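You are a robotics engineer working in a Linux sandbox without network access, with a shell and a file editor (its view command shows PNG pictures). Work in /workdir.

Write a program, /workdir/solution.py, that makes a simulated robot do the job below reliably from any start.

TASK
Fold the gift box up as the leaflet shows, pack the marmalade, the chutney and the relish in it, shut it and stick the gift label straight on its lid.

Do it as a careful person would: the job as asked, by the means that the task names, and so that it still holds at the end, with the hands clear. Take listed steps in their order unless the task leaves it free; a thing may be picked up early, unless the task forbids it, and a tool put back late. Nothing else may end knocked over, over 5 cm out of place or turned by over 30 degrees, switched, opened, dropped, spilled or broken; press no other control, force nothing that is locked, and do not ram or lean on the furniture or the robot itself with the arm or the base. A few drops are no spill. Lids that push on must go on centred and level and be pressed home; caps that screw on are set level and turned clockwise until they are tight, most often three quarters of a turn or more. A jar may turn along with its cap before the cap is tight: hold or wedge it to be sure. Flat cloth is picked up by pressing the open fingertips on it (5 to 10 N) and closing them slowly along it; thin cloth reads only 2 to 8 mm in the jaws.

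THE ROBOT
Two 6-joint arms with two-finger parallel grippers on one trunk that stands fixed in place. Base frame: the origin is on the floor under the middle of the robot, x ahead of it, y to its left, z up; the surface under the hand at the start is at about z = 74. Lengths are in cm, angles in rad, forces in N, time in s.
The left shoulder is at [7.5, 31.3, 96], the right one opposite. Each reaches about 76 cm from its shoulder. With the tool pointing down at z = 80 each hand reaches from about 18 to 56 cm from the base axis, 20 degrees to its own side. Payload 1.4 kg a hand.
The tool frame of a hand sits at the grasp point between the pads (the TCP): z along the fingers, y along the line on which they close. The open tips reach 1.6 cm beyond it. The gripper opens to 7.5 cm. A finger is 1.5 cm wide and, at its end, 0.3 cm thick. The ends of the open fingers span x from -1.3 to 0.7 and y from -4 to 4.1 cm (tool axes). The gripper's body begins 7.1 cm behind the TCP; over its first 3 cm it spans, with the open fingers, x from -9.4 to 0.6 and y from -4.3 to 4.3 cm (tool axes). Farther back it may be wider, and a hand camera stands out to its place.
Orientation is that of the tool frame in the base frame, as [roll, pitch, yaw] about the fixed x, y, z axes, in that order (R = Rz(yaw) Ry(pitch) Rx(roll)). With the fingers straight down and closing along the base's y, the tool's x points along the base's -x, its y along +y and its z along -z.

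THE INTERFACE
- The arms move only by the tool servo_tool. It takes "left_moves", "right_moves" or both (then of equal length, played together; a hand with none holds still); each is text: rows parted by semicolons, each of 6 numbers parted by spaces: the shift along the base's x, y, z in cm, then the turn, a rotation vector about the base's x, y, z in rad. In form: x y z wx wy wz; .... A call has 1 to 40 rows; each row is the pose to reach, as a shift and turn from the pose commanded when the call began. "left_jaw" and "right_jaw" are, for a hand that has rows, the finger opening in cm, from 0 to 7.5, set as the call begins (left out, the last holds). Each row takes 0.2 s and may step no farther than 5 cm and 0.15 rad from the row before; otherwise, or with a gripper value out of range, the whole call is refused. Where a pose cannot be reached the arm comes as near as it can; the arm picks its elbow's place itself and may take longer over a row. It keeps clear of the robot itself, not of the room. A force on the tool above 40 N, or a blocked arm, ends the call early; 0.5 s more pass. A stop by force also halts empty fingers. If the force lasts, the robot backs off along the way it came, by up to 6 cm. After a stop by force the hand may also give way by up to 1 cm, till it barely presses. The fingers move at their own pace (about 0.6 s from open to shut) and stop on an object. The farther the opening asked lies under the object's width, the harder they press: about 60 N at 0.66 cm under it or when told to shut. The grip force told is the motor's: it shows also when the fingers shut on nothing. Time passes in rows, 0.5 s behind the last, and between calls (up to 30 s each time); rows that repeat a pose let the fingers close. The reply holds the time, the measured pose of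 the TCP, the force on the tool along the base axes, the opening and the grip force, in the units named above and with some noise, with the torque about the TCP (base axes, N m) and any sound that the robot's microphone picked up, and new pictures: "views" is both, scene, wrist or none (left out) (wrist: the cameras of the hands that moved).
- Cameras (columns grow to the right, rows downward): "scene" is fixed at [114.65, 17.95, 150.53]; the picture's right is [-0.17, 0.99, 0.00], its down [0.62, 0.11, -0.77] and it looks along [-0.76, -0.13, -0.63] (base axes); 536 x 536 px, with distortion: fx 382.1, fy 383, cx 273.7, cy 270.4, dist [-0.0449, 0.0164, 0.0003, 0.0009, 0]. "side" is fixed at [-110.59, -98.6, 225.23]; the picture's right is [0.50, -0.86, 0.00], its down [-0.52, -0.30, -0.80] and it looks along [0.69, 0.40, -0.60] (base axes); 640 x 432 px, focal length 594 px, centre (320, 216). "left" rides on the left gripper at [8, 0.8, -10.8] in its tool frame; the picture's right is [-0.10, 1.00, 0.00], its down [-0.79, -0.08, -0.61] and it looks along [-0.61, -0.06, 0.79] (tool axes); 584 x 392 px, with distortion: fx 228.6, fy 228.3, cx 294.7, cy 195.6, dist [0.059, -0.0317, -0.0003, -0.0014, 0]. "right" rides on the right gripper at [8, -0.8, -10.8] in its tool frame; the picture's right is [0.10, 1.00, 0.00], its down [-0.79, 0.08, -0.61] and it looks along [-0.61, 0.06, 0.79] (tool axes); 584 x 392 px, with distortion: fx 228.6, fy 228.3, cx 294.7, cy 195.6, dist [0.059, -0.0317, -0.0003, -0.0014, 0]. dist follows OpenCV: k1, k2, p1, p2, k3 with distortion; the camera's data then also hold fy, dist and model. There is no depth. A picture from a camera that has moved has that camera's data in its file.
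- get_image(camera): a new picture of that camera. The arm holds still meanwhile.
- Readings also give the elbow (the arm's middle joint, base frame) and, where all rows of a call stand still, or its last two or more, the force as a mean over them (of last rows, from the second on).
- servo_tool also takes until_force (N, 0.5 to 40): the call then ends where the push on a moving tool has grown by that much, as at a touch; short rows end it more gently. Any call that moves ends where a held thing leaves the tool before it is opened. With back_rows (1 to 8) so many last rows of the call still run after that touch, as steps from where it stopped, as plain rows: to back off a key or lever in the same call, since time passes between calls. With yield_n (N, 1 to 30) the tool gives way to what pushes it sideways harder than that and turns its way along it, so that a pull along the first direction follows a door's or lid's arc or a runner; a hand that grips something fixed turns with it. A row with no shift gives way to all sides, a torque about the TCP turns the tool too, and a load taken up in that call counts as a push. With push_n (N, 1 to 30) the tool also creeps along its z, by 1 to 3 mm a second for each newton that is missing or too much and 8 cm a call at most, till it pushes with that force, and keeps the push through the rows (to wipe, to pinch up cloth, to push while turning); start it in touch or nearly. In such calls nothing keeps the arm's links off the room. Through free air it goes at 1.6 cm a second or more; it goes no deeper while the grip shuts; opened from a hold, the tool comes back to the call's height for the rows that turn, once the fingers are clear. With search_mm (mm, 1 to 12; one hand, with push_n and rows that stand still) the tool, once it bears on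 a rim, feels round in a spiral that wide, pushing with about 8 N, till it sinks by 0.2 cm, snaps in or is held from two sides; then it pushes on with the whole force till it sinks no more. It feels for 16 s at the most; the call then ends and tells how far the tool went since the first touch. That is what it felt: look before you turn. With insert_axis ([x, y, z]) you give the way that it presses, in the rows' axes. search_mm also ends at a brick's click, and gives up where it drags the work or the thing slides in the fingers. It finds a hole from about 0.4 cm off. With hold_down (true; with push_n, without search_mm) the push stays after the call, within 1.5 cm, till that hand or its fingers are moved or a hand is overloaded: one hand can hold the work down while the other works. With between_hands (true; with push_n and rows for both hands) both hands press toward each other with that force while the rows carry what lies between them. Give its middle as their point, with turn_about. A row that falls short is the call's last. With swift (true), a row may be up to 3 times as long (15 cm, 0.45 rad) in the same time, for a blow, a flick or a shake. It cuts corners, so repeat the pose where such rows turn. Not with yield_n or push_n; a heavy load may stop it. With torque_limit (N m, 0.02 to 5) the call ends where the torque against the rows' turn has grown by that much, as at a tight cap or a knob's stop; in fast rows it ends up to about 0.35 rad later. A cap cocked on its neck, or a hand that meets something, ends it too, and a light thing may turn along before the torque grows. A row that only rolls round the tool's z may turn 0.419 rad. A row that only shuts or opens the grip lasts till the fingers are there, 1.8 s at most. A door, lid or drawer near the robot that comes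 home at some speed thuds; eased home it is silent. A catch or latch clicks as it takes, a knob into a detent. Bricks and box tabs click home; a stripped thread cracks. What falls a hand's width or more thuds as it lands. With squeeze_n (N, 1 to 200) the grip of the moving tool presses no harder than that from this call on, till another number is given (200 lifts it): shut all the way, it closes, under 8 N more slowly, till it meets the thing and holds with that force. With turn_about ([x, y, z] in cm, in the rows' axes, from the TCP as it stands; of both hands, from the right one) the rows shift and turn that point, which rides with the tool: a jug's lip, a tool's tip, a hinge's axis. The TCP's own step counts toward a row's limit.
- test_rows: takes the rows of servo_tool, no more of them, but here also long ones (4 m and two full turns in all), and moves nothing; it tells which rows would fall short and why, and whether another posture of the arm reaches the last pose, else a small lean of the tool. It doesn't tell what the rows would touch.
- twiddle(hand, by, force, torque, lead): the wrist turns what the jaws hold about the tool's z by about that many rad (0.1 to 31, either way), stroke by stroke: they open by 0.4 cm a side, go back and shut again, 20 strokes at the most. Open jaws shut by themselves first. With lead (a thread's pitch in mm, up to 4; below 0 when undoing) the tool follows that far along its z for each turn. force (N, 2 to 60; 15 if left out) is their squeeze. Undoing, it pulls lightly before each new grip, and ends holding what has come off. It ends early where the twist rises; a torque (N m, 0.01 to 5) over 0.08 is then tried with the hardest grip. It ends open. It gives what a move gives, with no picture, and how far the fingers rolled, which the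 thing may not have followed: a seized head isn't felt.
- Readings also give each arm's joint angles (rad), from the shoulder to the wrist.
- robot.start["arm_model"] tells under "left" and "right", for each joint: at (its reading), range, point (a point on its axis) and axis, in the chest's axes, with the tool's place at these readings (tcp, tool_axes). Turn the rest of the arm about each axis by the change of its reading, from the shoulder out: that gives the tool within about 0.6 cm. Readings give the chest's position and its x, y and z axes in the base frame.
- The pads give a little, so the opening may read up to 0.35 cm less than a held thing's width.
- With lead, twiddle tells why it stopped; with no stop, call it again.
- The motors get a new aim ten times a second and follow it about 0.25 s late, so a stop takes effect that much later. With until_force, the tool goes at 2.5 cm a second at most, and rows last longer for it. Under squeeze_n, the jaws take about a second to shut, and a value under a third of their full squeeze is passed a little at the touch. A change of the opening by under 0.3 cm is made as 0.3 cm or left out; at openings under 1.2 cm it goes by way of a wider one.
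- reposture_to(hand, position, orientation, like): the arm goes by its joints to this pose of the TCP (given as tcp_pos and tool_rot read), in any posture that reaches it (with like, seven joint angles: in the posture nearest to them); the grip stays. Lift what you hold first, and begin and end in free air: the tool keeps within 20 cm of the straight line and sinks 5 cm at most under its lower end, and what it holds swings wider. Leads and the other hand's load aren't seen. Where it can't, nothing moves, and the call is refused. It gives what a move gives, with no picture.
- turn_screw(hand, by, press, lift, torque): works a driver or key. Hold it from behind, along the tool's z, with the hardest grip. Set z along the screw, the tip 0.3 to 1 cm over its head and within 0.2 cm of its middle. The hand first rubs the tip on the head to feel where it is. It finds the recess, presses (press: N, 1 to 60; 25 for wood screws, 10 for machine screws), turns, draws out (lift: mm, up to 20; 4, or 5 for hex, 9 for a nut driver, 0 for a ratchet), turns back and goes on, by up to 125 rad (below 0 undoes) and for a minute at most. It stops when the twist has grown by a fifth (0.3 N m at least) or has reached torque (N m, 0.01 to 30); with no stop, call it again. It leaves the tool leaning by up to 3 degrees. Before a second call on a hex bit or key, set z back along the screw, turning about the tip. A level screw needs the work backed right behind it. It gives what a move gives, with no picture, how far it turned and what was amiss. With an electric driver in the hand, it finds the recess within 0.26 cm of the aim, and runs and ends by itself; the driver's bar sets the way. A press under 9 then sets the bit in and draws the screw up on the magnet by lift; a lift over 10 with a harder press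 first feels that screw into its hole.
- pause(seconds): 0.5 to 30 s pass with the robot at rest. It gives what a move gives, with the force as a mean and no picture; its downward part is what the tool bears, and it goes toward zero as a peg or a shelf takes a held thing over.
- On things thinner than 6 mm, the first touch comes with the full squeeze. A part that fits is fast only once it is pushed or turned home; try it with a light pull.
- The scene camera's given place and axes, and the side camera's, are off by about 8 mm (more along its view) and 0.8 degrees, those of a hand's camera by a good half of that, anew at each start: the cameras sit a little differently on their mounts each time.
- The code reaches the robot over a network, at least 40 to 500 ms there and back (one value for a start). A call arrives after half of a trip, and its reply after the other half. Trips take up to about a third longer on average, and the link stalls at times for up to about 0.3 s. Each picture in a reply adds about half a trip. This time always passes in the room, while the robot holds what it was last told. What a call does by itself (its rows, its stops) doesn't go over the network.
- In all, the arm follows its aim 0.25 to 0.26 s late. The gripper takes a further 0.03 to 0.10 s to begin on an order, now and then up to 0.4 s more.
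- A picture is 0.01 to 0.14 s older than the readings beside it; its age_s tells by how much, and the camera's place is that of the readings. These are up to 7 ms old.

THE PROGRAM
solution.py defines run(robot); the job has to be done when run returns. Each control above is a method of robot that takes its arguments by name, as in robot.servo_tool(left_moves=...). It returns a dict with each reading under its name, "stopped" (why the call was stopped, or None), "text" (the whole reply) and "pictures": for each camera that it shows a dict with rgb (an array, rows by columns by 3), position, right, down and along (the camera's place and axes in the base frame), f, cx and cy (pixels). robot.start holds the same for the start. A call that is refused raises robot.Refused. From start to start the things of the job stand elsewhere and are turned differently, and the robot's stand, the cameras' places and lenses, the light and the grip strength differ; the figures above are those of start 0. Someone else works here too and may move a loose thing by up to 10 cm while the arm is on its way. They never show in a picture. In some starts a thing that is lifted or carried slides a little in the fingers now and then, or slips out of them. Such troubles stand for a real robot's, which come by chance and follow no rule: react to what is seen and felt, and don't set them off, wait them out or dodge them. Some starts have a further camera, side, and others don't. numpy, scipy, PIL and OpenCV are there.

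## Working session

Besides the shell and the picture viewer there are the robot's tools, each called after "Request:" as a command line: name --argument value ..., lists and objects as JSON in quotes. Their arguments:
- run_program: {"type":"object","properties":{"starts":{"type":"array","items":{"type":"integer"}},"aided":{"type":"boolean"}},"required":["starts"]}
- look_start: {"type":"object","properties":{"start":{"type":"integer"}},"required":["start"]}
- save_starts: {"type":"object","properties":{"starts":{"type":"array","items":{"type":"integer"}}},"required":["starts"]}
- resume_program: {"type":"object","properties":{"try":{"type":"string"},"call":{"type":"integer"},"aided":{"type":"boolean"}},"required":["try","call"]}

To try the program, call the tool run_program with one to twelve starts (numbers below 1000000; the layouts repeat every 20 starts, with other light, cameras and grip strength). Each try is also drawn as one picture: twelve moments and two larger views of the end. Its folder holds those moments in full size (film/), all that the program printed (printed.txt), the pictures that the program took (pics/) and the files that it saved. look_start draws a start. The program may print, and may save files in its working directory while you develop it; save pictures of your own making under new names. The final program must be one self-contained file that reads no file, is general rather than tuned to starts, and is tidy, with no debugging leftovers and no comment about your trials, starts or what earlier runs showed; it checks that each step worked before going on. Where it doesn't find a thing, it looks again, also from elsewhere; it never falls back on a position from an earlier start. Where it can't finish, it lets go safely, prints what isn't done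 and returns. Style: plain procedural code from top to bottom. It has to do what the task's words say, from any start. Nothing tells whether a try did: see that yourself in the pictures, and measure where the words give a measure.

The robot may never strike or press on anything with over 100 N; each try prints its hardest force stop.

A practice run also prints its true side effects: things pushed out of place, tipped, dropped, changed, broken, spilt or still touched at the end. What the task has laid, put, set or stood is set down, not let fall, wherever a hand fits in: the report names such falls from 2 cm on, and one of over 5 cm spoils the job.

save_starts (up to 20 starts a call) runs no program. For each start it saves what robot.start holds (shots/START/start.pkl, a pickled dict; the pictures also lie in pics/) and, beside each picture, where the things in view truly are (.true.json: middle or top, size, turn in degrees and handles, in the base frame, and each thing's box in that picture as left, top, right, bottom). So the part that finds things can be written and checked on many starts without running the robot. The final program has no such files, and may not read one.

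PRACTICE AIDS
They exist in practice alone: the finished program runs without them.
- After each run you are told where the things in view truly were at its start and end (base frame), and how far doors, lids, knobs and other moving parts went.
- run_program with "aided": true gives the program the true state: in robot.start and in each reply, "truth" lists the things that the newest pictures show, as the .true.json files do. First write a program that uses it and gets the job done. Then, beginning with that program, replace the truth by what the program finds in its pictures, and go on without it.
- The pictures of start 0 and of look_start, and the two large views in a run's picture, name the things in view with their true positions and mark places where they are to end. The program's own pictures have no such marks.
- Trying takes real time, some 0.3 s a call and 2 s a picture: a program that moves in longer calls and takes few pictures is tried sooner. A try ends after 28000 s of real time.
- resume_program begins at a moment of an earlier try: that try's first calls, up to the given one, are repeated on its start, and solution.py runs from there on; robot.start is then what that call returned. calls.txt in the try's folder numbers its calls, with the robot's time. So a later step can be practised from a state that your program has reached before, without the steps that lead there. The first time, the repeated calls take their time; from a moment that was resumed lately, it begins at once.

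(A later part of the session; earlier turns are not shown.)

Request:
resume_program --try "runs/037_start9" --call 75

```text
start 9: the program ran to its end; ended at 251 s after 1 calls; force stops 0; side effects: jam box is still touched; picture: runs/038_start9/film.png
truly, at the start (base frame, cm): gift box middle [35.3, 2.1, 74.1], turned -79.0 degrees; marmalade middle [43.5, 27.5, 76.7], turned 24.0 degrees; gift box inside top [35.7, 2.2, 74.3], turned -79.0 degrees; chutney middle [39.0, 34.4, 76.7], turned 33.0 degrees; relish middle [34.5, 41.2, 76.7], turned 42.0 degrees; gift label middle [41.8, -32.0, 81.5], turned -110.0 degrees; gift box front wall middle [26.6, 0.3, 74.1], turned to 0.0 degrees (shut 90.0, open 0.0); gift box right front ear middle [29.1, -11.4, 74.1], turned to -0.0 degrees (shut 90.0, open 0.0); gift box right outer wall middle [37.9, -10.8, 74.1], turned to -0.0 degrees (shut 90.0, open 0.0); gift box left front ear middle [24.3, 12.1, 74.1], turned to -0.0 degrees (shut 90.0, open 0.0); gift box right wall top middle [38.6, -14.3, 74.1], turned to 0.0 degrees (shut 90.0, open 0.0); gift box left inner wall middle [31.3, 21.9, 74.1], turned to 0.0 degrees (shut 90.0, open 0.0); gift box left outer wall middle [32.7, 14.9, 74.1], turned to -0.0 degrees (shut 90.0, open 0.0); gift box back wall middle [44.0, 3.8, 74.1], turned to -0.0 degrees (shut 90.0, open 0.0); gift box left wall top middle [32.0, 18.4, 74.1], turned to 0.0 degrees (shut 90.0, open 0.0); gift box right inner wall middle [39.3, -17.7, 74.1], turned to 0.0 degrees (shut 90.0, open 0.0)
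truly, at the end (base frame, cm): gift box middle [37.0, -1.5, 74.2], turned -85.0 degrees; marmalade middle [43.5, 27.5, 76.7], turned 24.0 degrees; gift box inside top [37.4, -1.4, 74.3], turned -85.0 degrees; chutney middle [39.0, 34.4, 76.7], turned 33.0 degrees; relish middle [34.5, 41.2, 76.7], turned 42.0 degrees; gift label middle [41.8, -32.0, 81.5], turned -110.0 degrees; gift box front wall middle [28.2, -2.3, 74.6], turned to 7.3 degrees (shut 90.0, open 0.0); gift box left front ear middle [27.1, 9.6, 74.5], turned to 0.0 degrees (shut 90.0, open 0.0); gift box left outer wall middle [35.7, 11.6, 74.2], turned to 0.1 degrees (shut 90.0, open 0.0); gift box left wall top middle [35.4, 15.1, 74.2], turned to -0.0 degrees (shut 90.0, open 0.0); gift box back wall middle [45.2, -0.7, 76.2], turned to 38.0 degrees (shut 90.0, open 0.0); gift box right front ear middle [29.4, -14.3, 74.6], turned to 1.2 degrees (shut 90.0, open 0.0); gift box left back ear middle [43.9, 11.2, 76.1], turned to 0.0 degrees (shut 90.0, open 0.0); gift box left inner wall middle [35.1, 18.6, 74.2], turned to 0.0 degrees (shut 90.0, open 0.0); gift box right outer wall middle [38.2, -14.5, 74.2], turned to 0.1 degrees (shut 90.0, open 0.0); gift box right wall top middle [38.6, -18.1, 74.2], turned to -0.1 degrees (shut 90.0, open 0.0)
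truly, parts that move: gift box front wall turns from 90 (shut) to 0 (open) degrees: 0 at the start, 0 to 7.3 on the way, 7.3 at the end; gift box right front ear turns from 90 (shut) to 0 (open) degrees: -0 at the start, -0 to 1.2 on the way, 1.2 at the end; gift box right outer wall turns from 90 (shut) to 0 (open) degrees: -0 at the start, -0 to 1.1 on the way, 0.1 at the end; gift box left front ear turns from 90 (shut) to 0 (open) degrees: -0 at the start, -0 to -0 on the way, 0 at the end; gift box right wall top turns from 90 (shut) to 0 (open) degrees: 0 at the start, -0.1 to 0 on the way, -0.1 at the end; gift box left inner wall turns from 90 (shut) to 0 (open) degrees: 0 at the start, 0 to 0.1 on the way, 0 at the end; gift box left outer wall turns from 90 (shut) to 0 (open) degrees: -0 at the start, -0 to 0.1 on the way, 0.1 at the end; gift box back wall turns from 90 (shut) to 0 (open) degrees: -0 at the start, -0 to 46.5 on the way, 38 at the end
time_s: 250.5
left_tcp_pos: [29.36, 2.05, 77.51]
left_tool_rot: [-2.63, -0.028, 1.679]
left_wrist_force: [-3.0, 2.1, 21.4]
left_ft_torque: [-0.03, -0.63, -0.02]
left_finger_gap: 5.58
left_finger_force: 0.0
left_joint angles: [0.784, 1.042, 0.0, 1.199, 1.258, 1.196, -0.738]
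left_elbow: [23.51, 12.5, 109.28]
right_tcp_pos: [30.96, -37.46, 97.84]
right_tool_rot: [3.135, 0.023, -3.119]
right_wrist_force: [-4.7, 2.3, -3.4]
right_ft_torque: [0.07, -0.04, -0.07]
right_finger_gap: 0.0
right_finger_force: 43.1
right_joint angles: [-0.253, 0.098, 0.0, 1.726, 1.299, 1.559, -0.276]
right_elbow: [10.41, -31.1, 122.29]
left joints allow a turn about the tool's z of: [1.222, -2.967]
chest position: [-0.02, -0.01, 95.98]
chest axes: [[1.0, 0.0, 0.0002], [0.0, 1.0, 0.0], [-0.0002, 0.0, 1.0]]
time_s: 251.3
left_tcp_pos: [29.36, 2.05, 77.52]
left_tool_rot: [-2.63, -0.028, 1.681]
left_wrist_force: [-3.7, 2.6, 21.1]
left_mean force: [-2.81, 2.95, 21.14]
left_ft_torque: [-0.03, -0.62, 0.03]
left_finger_gap: 5.58
left_finger_force: 0.1
left_joint angles: [0.784, 1.042, 0.0, 1.199, 1.258, 1.196, -0.738]
left_elbow: [23.6, 12.49, 109.29]
right_tcp_pos: [30.96, -37.47, 97.84]
right_tool_rot: [3.135, 0.023, -3.119]
right_wrist_force: [-5.0, 1.2, -2.4]
right_mean force: [-4.12, 1.99, -2.45]
right_ft_torque: [0.02, -0.06, -0.03]
right_finger_gap: 0.0
right_finger_force: 43.5
right_joint angles: [-0.253, 0.098, 0.0, 1.726, 1.299, 1.559, -0.276]
right_elbow: [10.41, -31.1, 122.29]
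left joints
```

```bash
cd /workdir && ls . src dev runs && wc -l src/* dev/*.py
```

```text
.:
dev
geom_dump.py
mk
mk2
off
pics
runs
shots
solution.py
src
start0
v

dev:
base.py
cal.py
col.py
ctl.py
dbg.py
e1.py
e2.py
e3.py
e4.py
e5.py
e6.py
e7.py
e8.py
e9.py
f1.py
f2.py
kin.py
mont.py
old2new.py
pin.py
t1.py
t2.py
t3.py
t4.py
t5.py
t6.py
t7.py
t8.py
tools.py
vis.py

runs:
002_start0
003_start0
003_start11
004_start7
005_start7
006_start6
007_start6
008_start6
009_start6
010_start6
011_start6
012_start6
013_start6
014_start6
015_start6
016_start6
017_start6
018_start6
019_start6
020_start6
021_start6
022_start6
023_start6
024_start6
025_start6
026_start6
027_start9
028_start9
029_start9
030_start9
031_start9
032_start9
033_start9
034_start9
035_start9
036_start9
037_start9
038_start9

src:
a_kin.py
b_box.py
c_ctl.py
g_fold.py
z_dbg.py
  143 src/a_kin.py
  206 src/b_box.py
  132 src/c_ctl.py
  191 src/g_fold.py
   82 src/z_dbg.py
   56 dev/base.py
   80 dev/cal.py
   23 dev/col.py
  141 dev/ctl.py
   69 dev/dbg.py
   17 dev/e1.py
   36 dev/e2.py
    7 dev/e3.py
   20 dev/e4.py
   20 dev/e5.py
   21 dev/e6.py
   27 dev/e7.py
   25 dev/e8.py
   14 dev/e9.py
   19 dev/f1.py
    3 dev/f2.py
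   87 dev/kin.py
   15 dev/mont.py
    8 dev/old2new.py
   24 dev/pin.py
   10 dev/t1.py
   19 dev/t2.py
   28 dev/t3.py
   45 dev/t4.py
   22 dev/t5.py
   16 dev/t6.py
   18 dev/t7.py
   21 dev/t8.py
   49 dev/tools.py
   96 dev/vis.py
 1790 total
```

```bash
cd /workdir && cat src/a_kin.py src/b_box.py
```

```text
"""Folds the gift box, packs the three jars, shuts the lid and sticks the label on it."""
from collections import namedtuple
from itertools import groupby

import cv2
import numpy as np
from scipy.optimize import least_squares
from scipy.spatial.transform import Rotation

DEG = np.pi / 180
TABLE = 74.0
SIDE = {'left': 1, 'right': -1}
EX, EY, EZ = np.eye(3)
ZERO = np.zeros(3)
S = {}  # what is known of the robot and of the things on the table


class Trouble(Exception):
    """A step could not be done."""


# ---------------------------------------------------------------- poses

def unit(v):
    return np.asarray(v, float) / np.linalg.norm(v, axis=-1, keepdims=True)


def wrap(angle):
    return (angle + np.pi) % (2 * np.pi) - np.pi


def turn(axis, angle):
    """Rotation matrix, or a stack of them, about a unit axis."""
    angle = np.asarray(angle, float)[..., None, None]
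    K = np.array([[0, -axis[2], axis[1]], [axis[2], 0, -axis[0]], [-axis[1], axis[0], 0]])
    return np.eye(3) + np.sin(angle) * K + (1 - np.cos(angle)) * (K @ K)


def rotvec(v):
    return cv2.Rodrigues(np.asarray(v, float))[0]


def logrot(R):
    return Rotation.from_matrix(R).as_rotvec()


def pose(R, p):
    T = np.zeros(np.broadcast_shapes(np.shape(R)[:-2], np.shape(p)[:-1]) + (4, 4))
    T[..., :3, :3], T[..., :3, 3], T[..., 3, 3] = R, p, 1
    return T


def shift(p):
    return pose(np.eye(3), p)


def on_table(x, y, yaw):
    return pose(turn(EZ, yaw), [x, y, TABLE])


def heading(T):
    return np.arctan2(T[1, 0], T[0, 0])


def inv(T):
    return pose(T[:3, :3].T, -T[:3, :3].T @ T[:3, 3])


def apply(T, points):
    points = np.asarray(points, float)
    return points @ np.swapaxes(T[..., :3, :3], -1, -2) + (T[..., None, :3, 3] if points.ndim > 1 else T[..., :3, 3])


def nudge(T, x):
    return T @ pose(rotvec(x[3:]), x[:3])


def placed(R, p, point):
    """The pose with axes R that has its own point at p."""
    return pose(R, p - R @ np.asarray(point, float))


# ---------------------------------------------------------------- the arms' kinematics

DOWN = np.diag([-1., 1., -1.])
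TIP = np.array([0, 0, 1.6])
Q_LOW = np.array([-2.583, -1.536, 0.035, -1.536, 0.035, -2.059])
Q_HIGH = np.array([3.019, 2.059, 3.054, 1.536, 3.107, 2.059])
AXES = {hand: [-s * EZ, EY, EY, EY, s * EZ, -s * EX] for hand, s in SIDE.items()}
MASSES = [(1, 1.24, [0, 0, 13.2]), (2, 0.85, [12.2, 0, 5.4]), (3, 0.46, [5.8, 0, 3]), (4, 0.35, [3.5, 0, 0]), (5, 0.75, [9, 0, 0])]
STIFFNESS = np.array([8000., 8000, 8000, 1000, 1000, 1000])  # N cm per rad


def links(hand, q):
    """Frames of the six joints and of the tool."""
    places = [[6, 30 * SIDE[hand], 96], [2, 0, 0], [0, 0, 26.4], [24.5, 0, 6], [7.4, 0, 0], [0, 0, 0]]
    frames = [np.eye(4)]
    for j, zero in enumerate([0, 0, np.pi / 2, 0, np.pi / 2, 0]):
        frames.append(frames[-1] @ pose(turn(AXES[hand][j], q[..., j] - zero), places[j]))
    return frames[1:] + [frames[-1] @ pose(turn(EY, np.pi / 2), [16.63, 0, -4.4])]


def fk(hand, q):
    return links(hand, q)[-1]


def ik(hand, T):
    """Joint angles for tool poses, and the least margin to a limit (below 0: out of reach)."""
    s = SIDE[hand]
    x, y, z = np.moveaxis(apply(T, [-4.4, 0, -16.63]) - [6, 30 * s, 96], -1, 0)
    yaw = np.arctan2(y, x)
    R = turn(EZ, -yaw) @ T[..., :3, :3] @ turn(EY, -np.pi / 2)
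    pitch = wrap(np.arctan2(-R[..., 2, 0], R[..., 0, 0]) - np.pi / 2) + np.pi / 2
    aside = np.arcsin(np.clip(R[..., 1, 0], -1, 1))
    R = turn(EZ, -aside) @ turn(EY, -pitch) @ R
    roll = np.arctan2(R[..., 2, 1], R[..., 1, 1])
    out, up = np.hypot(x, y) - 2 - 7.4 * np.cos(pitch), z + 7.4 * np.sin(pitch)
    upper, fore, span = 26.4, np.hypot(24.5, 6), np.hypot(out, up)
    bend = np.arccos(np.clip((span ** 2 - upper ** 2 - fore ** 2) / (2 * upper * fore), -1, 1))
    shoulder = np.arctan2(out, up) - np.arctan2(fore * np.sin(bend), upper + fore * np.cos(bend))
    elbow = bend + np.arctan2(6, 24.5)
    q = np.stack([-s * yaw, shoulder, elbow, pitch - shoulder - elbow + np.pi / 2, np.pi / 2 + s * aside, -s * roll], -1)
    return q, np.minimum(np.minimum(q - Q_LOW, Q_HIGH - q).min(-1), (upper + fore - span) / 10)


def give(hand, q, force, point):
    """How far the joints give when a point of the tool pushes with a force."""
    frames = links(hand, q)
    at = (frames[6][..., :3, :3] @ np.asarray(point)[..., None])[..., 0] + frames[6][..., :3, 3]
    torques = [(np.cross(at - T[..., :3, 3], force) * (T[..., :3, :3] @ axis)).sum(-1) for T, axis in zip(frames, AXES[hand])]
    return np.stack(torques, -1) / STIFFNESS


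def gravity(hand, q):
    """Torques of the arm's own weight, in N m."""
    frames, torques = links(hand, q), np.zeros(6)
    for k, mass, middle in MASSES:
        for j in range(1, k + 1):
            axis, arm = frames[j][:3, :3] @ AXES[hand][j], apply(frames[k], middle) - frames[j][:3, 3]
            torques[j] += 0.0981 * mass * (arm[0] * axis[1] - arm[1] * axis[0])
    return torques


# ---------------------------------------------------------------- the blank
# The box's frame: x from the front wall to the back wall, y to the left, z up from the table.

CARD = 0.28
Panel = namedtuple('Panel', 'parent hinge out corners')  # as it lies flat: a point of its crease, the way from there, its outline


def whole(half):
    return half + [(x, -y) for x, y in half[::-1] if y]


def cut_blank():
    panels = {'base': (None, (0, 0), EX, whole([(-5.65, 9.82), (5.65, 9.82)])),
              'front': ('base', (-5.65, 0), -EX, whole([(-12.1, 9.49), (-5.65, 9.49)])),
              'back': ('base', (5.65, 0), EX, whole([(5.65, 9.49), (12.13, 9.49)])),
              'lid': ('back', (12.13, 0), EX, whole([(12.13, 8.72), (23.13, 8.72)])),
              'tuck': ('lid', (23.13, 0), EX, whole([(23.13, 8.25), (26.9, 8.25), (27.9, 7.98), (28.63, 7.25), (28.9, 6.25)]))}
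    ear = [(6.1, 9.49), (6.1, 14.25), (6.5, 14.67), (10.27, 14.67), (11.78, 12.1), (11.9, 9.49)]
    wing = [(12.4, 8.72), (12.85, 10.45), (13.9, 11.93), (15.4, 13.15), (17.1, 14.25), (20.42, 14.25), (22.4, 8.72)]
    for side, s in SIDE.items():
        for name, parent, x, corners in [('front ear', 'front', -5.65, [(-x, y) for x, y in ear[::-1]]), ('back ear', 'back', 5.65, ear), ('wing', 'lid', 12.13, wing),
                                         ('outer', 'base', 0, [(-5.77, 9.82), (-5.77, 16.33), (5.77, 16.33), (5.77, 9.82)]),
                                         ('top', side + ' outer', 0, [(-5.39, 16.33), (-5.39, 17), (5.39, 17), (5.39, 16.33)]),
                                         ('inner', side + ' top', 0, [(-5.39, 17), (-5.09, 23.2), (5.09, 23.2), (5.39, 17)])]:
            panels[side + ' ' + name] = (parent, (x, s * corners[0][1]), s * EY, [(x, s * y) for x, y in corners[::s]])
    return {name: Panel(parent, np.r_[hinge, CARD / 2], out, np.array(corners)) for name, (parent, hinge, out, corners) in panels.items()}


PANELS = cut_blank()


def panel_frames(changes=None):
    """For each panel, the pose that takes it from the flat blank to where it is; changes may give other folds (degrees) and another 'box' pose."""
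    folds = {**S['folds'], 'box': S['box'], **(changes or {})}
    frames = {None: folds['box']}
    for name, panel in PANELS.items():
        frames[name] = frames[panel.parent] @ placed(turn([panel.out[1], -panel.out[0], 0], folds[name] * DEG), panel.hinge, panel.hinge)
    del frames[None]
    return frames


def crease(name, changes=None):
    """Frame on a panel's crease: x along the unfolded panel, y along the crease, z to the side that it folds to."""
    panel = PANELS[name]
    return panel_frames(changes)[panel.parent] @ pose(np.array([panel.out, np.cross(EZ, panel.out), EZ]).T, panel.hinge)


def lying(least=0.97):
    """The panels that are about level."""
    return tuple(name for name, frame in panel_frames().items() if abs(frame[2, 2]) > least)


def folded(degrees):
    return turn(-EY, np.asarray(degrees) * DEG)


def edge_normals(corners):
    along = unit(np.roll(corners, -1, 0) - corners)
    return np.c_[-along[:, 1], along[:, 0]]


def outside(corners, points):
    """About how far points lie outside a convex, clockwise outline."""
    normals = edge_normals(corners)
    return (points[..., :2] @ normals.T - (corners * normals).sum(1)).max(-1)


def panel_length(name):
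    return ((PANELS[name].corners - PANELS[name].hinge[:2]) @ PANELS[name].out[:2]).max()


def resistance(name, degrees):
    """The torque, in N cm, with which a crease resists being held at an angle."""
    panel, rest = PANELS[name], S['folds'][name]
    width = np.ptp(panel.corners @ panel.out[1::-1])
    return width * np.interp(degrees, [20, 150], [1, 0.65]) * np.clip((degrees - rest) / (14 + 0.8 * max(rest, 0)), -1, 1)


def note_fold(name, degrees):
    """Reckons where a panel springs back to from an angle."""
    S['folds'][name] = max(S['folds'][name], 0.56 * (degrees - 14))


# ---------------------------------------------------------------- room to move

def balls(xs, ys, zs, radius, margin):
    return [(x, y, z, radius, margin) for x in xs for y in ys for z in zs]


FINGER = np.array(balls([-.3, .3], [.15], [1.35], .3, .2) + balls([-1.1, -.4, .2], [.2], [.5], .4, .25) + balls([-2, -1, .1], [.35], [-.6], .5, .3)
                  + balls([-3.1, -1.6, -.1], [.5], [-1.9], .7, .4) + balls([-4.4, -2.4, -.4], [.85], [-3.3], 1, .5)
                  + balls([-6.6, -4.6, -2.6, -.7], [1.25], [-4.9], 1.3, .6) + balls([-8.2, -5.7, -3.2, -.9], [1.4], [-6.4], 1.6, .7))
PALM = np.array(balls([-8, -5.6, -3.2, -.9], [-2.9, 0, 2.9], [-7.4], 1.7, .7) + balls([-4.4], [0], [-10.5, -13.5, -16.6], 3.3, .9)
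                + balls([0, 2, 4, 6], [0], [-12.4], 1.2, .9) + balls([8.6], [0], [-11.8], 2.1, .9))
WRIST = np.array([(3.7, 0, 1, 3.6, 1.2), (3.2, 0, 6.5, 3.8, 1.2), (7.4, 0, 6.5, 4.1, 1.2)])
FOREARM = np.array([(0, 0, 0, 4.2, 1.2), (24.5, 0, 6, 4.2, 1.2)] + balls([4, 8, 12, 16, 20], [0], [6], 3.8, 1.2))
RADII, MARGINS = np.concatenate([FINGER, FINGER, PALM, WRIST, FOREARM])[:, 3:].T
ON_FINGER = np.arange(len(RADII)) < 2 * len(FINGER)
ON_CAMERA = 2 * len(FINGER) + len(PALM) - 1
BULKY = (RADII > 0.9) | (RADII < 0.35)
Block = namedtuple('Block', 'pose low high')
TRUNK = [Block(np.eye(4), [-8, -43, 80], [17, 43, 86]), Block(np.eye(4), [-5, -5, 80], [5, 5, 200])]

# A tool pose, the jaws' opening, the push and the tool's point that gives it, the folds that differ there and the panels that the fingers may touch.
Step = namedtuple('Step', 'pose jaw force point folds touch', defaults=(0, ZERO, TIP, None, ()))


def other(hand):
    return 'left' if hand == 'right' else 'right'


def body(hand, q, jaw):
    """Middles of the balls that cover the arm from its elbow on."""
    frames = links(hand, q)
    finger = FINGER[:, :3] + np.multiply.outer(jaw, EY / 2)[..., None, :]
    parts = [(6, finger), (6, finger * [1, -1, 1]), (6, PALM[:, :3]), (3, WRIST[:, :3]), (2, FOREARM[:, :3])]
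    return np.concatenate([apply(frames[k], points) for k, points in parts], -2)


def block_distance(block, points):
    points = apply(inv(block.pose), points)
    beyond = np.maximum(block.low - points, points - block.high)
    return np.linalg.norm(np.maximum(beyond, 0), axis=-1) + np.minimum(beyond.max(-1), 0)


def panel_distance(name, frame, points):
    points = apply(inv(frame), points)
    return np.hypot(np.maximum(outside(PANELS[name].corners, points), 0), points[..., 2] - CARD / 2) - CARD / 2


def arms_gap(middles, others):
    a, b = middles[..., BULKY, :], others[BULKY]
    squares = (a ** 2).sum(-1)[..., None] + (b ** 2).sum(-1) - 2 * a @ b.T
    return (np.sqrt(np.abs(squares)) - RADII[BULKY, None] - RADII[BULKY]).min((-1, -2))


def slack(hand, step):
    """Room to spare, in cm, for a step or a stack of like steps; below 0 the arm is too near to something or to a limit."""
    q, margin = ik(hand, step.pose)
    middles = aimed = body(hand, q, step.jaw)
    if np.any(step.force):
        q = q + give(hand, q, step.force, step.point)
        aimed, margin = body(hand, q, step.jaw), np.minimum(margin, np.minimum(q - Q_LOW, Q_HIGH - q).min(-1))
    mate, mate_aimed = S[other(hand)]['body']
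    gaps = middles[..., 2] - TABLE + np.where(ON_FINGER, 0.6, 0)
    for block in S['blocks'].values():
        gaps = np.minimum(gaps, block_distance(block, middles))
    for name, frame in panel_frames(step.folds).items():
        gaps = np.minimum(gaps, panel_distance(name, frame, middles) + (name in step.touch) * ON_FINGER * 9)
    own = np.linalg.norm(aimed[..., ON_CAMERA, None, :] - aimed[..., -len(FOREARM):, :], axis=-1) - RADII[ON_CAMERA] - FOREARM[:, 3]
    return np.min([(gaps - RADII - MARGINS).min(-1), 20 * (margin - 0.05), own.min(-1) - 0.5, arms_gap(middles, mate) - 1.5, arms_gap(aimed, mate_aimed) - 2.5]
                  + [(block_distance(block, points) - RADII).min(-1) - 0.8 for block in TRUNK for points in (middles, aimed)], 0)


def tightness(spare):
    return np.exp(-2 * np.maximum(spare, -8))


def choose(hand, plans, costs=0):
    """Of plans with like steps, the one with the most room at the least cost, and its least room."""
    spare = np.array([slack(hand, Step(*(np.array(part) for part in list(zip(*steps))[:4]), *steps[0][4:])) for steps in zip(*plans)])
    best = np.argmin(tightness(spare).max(0) + tightness(spare).mean(0) + costs)
    return plans[best], spare[:, best].min()


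def joint_distance(a, b):
    return np.linalg.norm((a - b) * [40, 40, 35, 25, 20, 10], axis=-1)


def joint_line(a, b, spacing):
    return np.linspace(a, b, int(joint_distance(a, b) / spacing) + 2)[1:]


def find_way(hand, start, goal, jaw):
    """Joint angles to pass through on a free way: two random trees are grown till they meet, and the corners are cut."""
    def spare(q):
        return slack(hand, Step(fk(hand, q), jaw))
    ends = [(q, spare(q) - 0.15) for q in (start, goal)]

    def free(a, b):
        q = joint_line(a, b, 1.0)
        return (spare(q) >= np.min([np.minimum(room + 0.06 * joint_distance(q, end), 1.0) for end, room in ends], 0)).all()
    if free(start, goal):
        return [goal]
    chance = np.random.default_rng(0)
    trees = [[[start]], [[goal]]]
    for count in range(3000):
        tree, far_tree = trees[count % 2], trees[1 - count % 2]
        branch = tree[chance.integers(len(tree))]
        size = chance.choice([2, 5, 10])
        T = fk(hand, branch[-1])
        q, margin = ik(hand, pose(rotvec(chance.normal(0, 0.03 * size, 3)) @ T[:3, :3], T[:3, 3] + size * (chance.normal(0, 0.7, 3) + 0.6 * EZ)))
        if margin < 0.1 or not free(branch[-1], q):
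            continue
        tree.append(branch + [q])
        for far in sorted(far_tree, key=lambda far: joint_distance(far[-1], q))[:3]:
            if free(q, far[-1]):
                way = (tree[-1] + far[::-1])[::-1 if count % 2 else 1]
                short, at = [], 0
                while at < len(way) - 1:
                    at = next(k for k in range(len(way) - 1, at, -1) if k == at + 1 or free(way[at], way[k]))
                    short.append(way[at])
                return short
    raise Trouble('the %s hand finds no free way' % hand)
```

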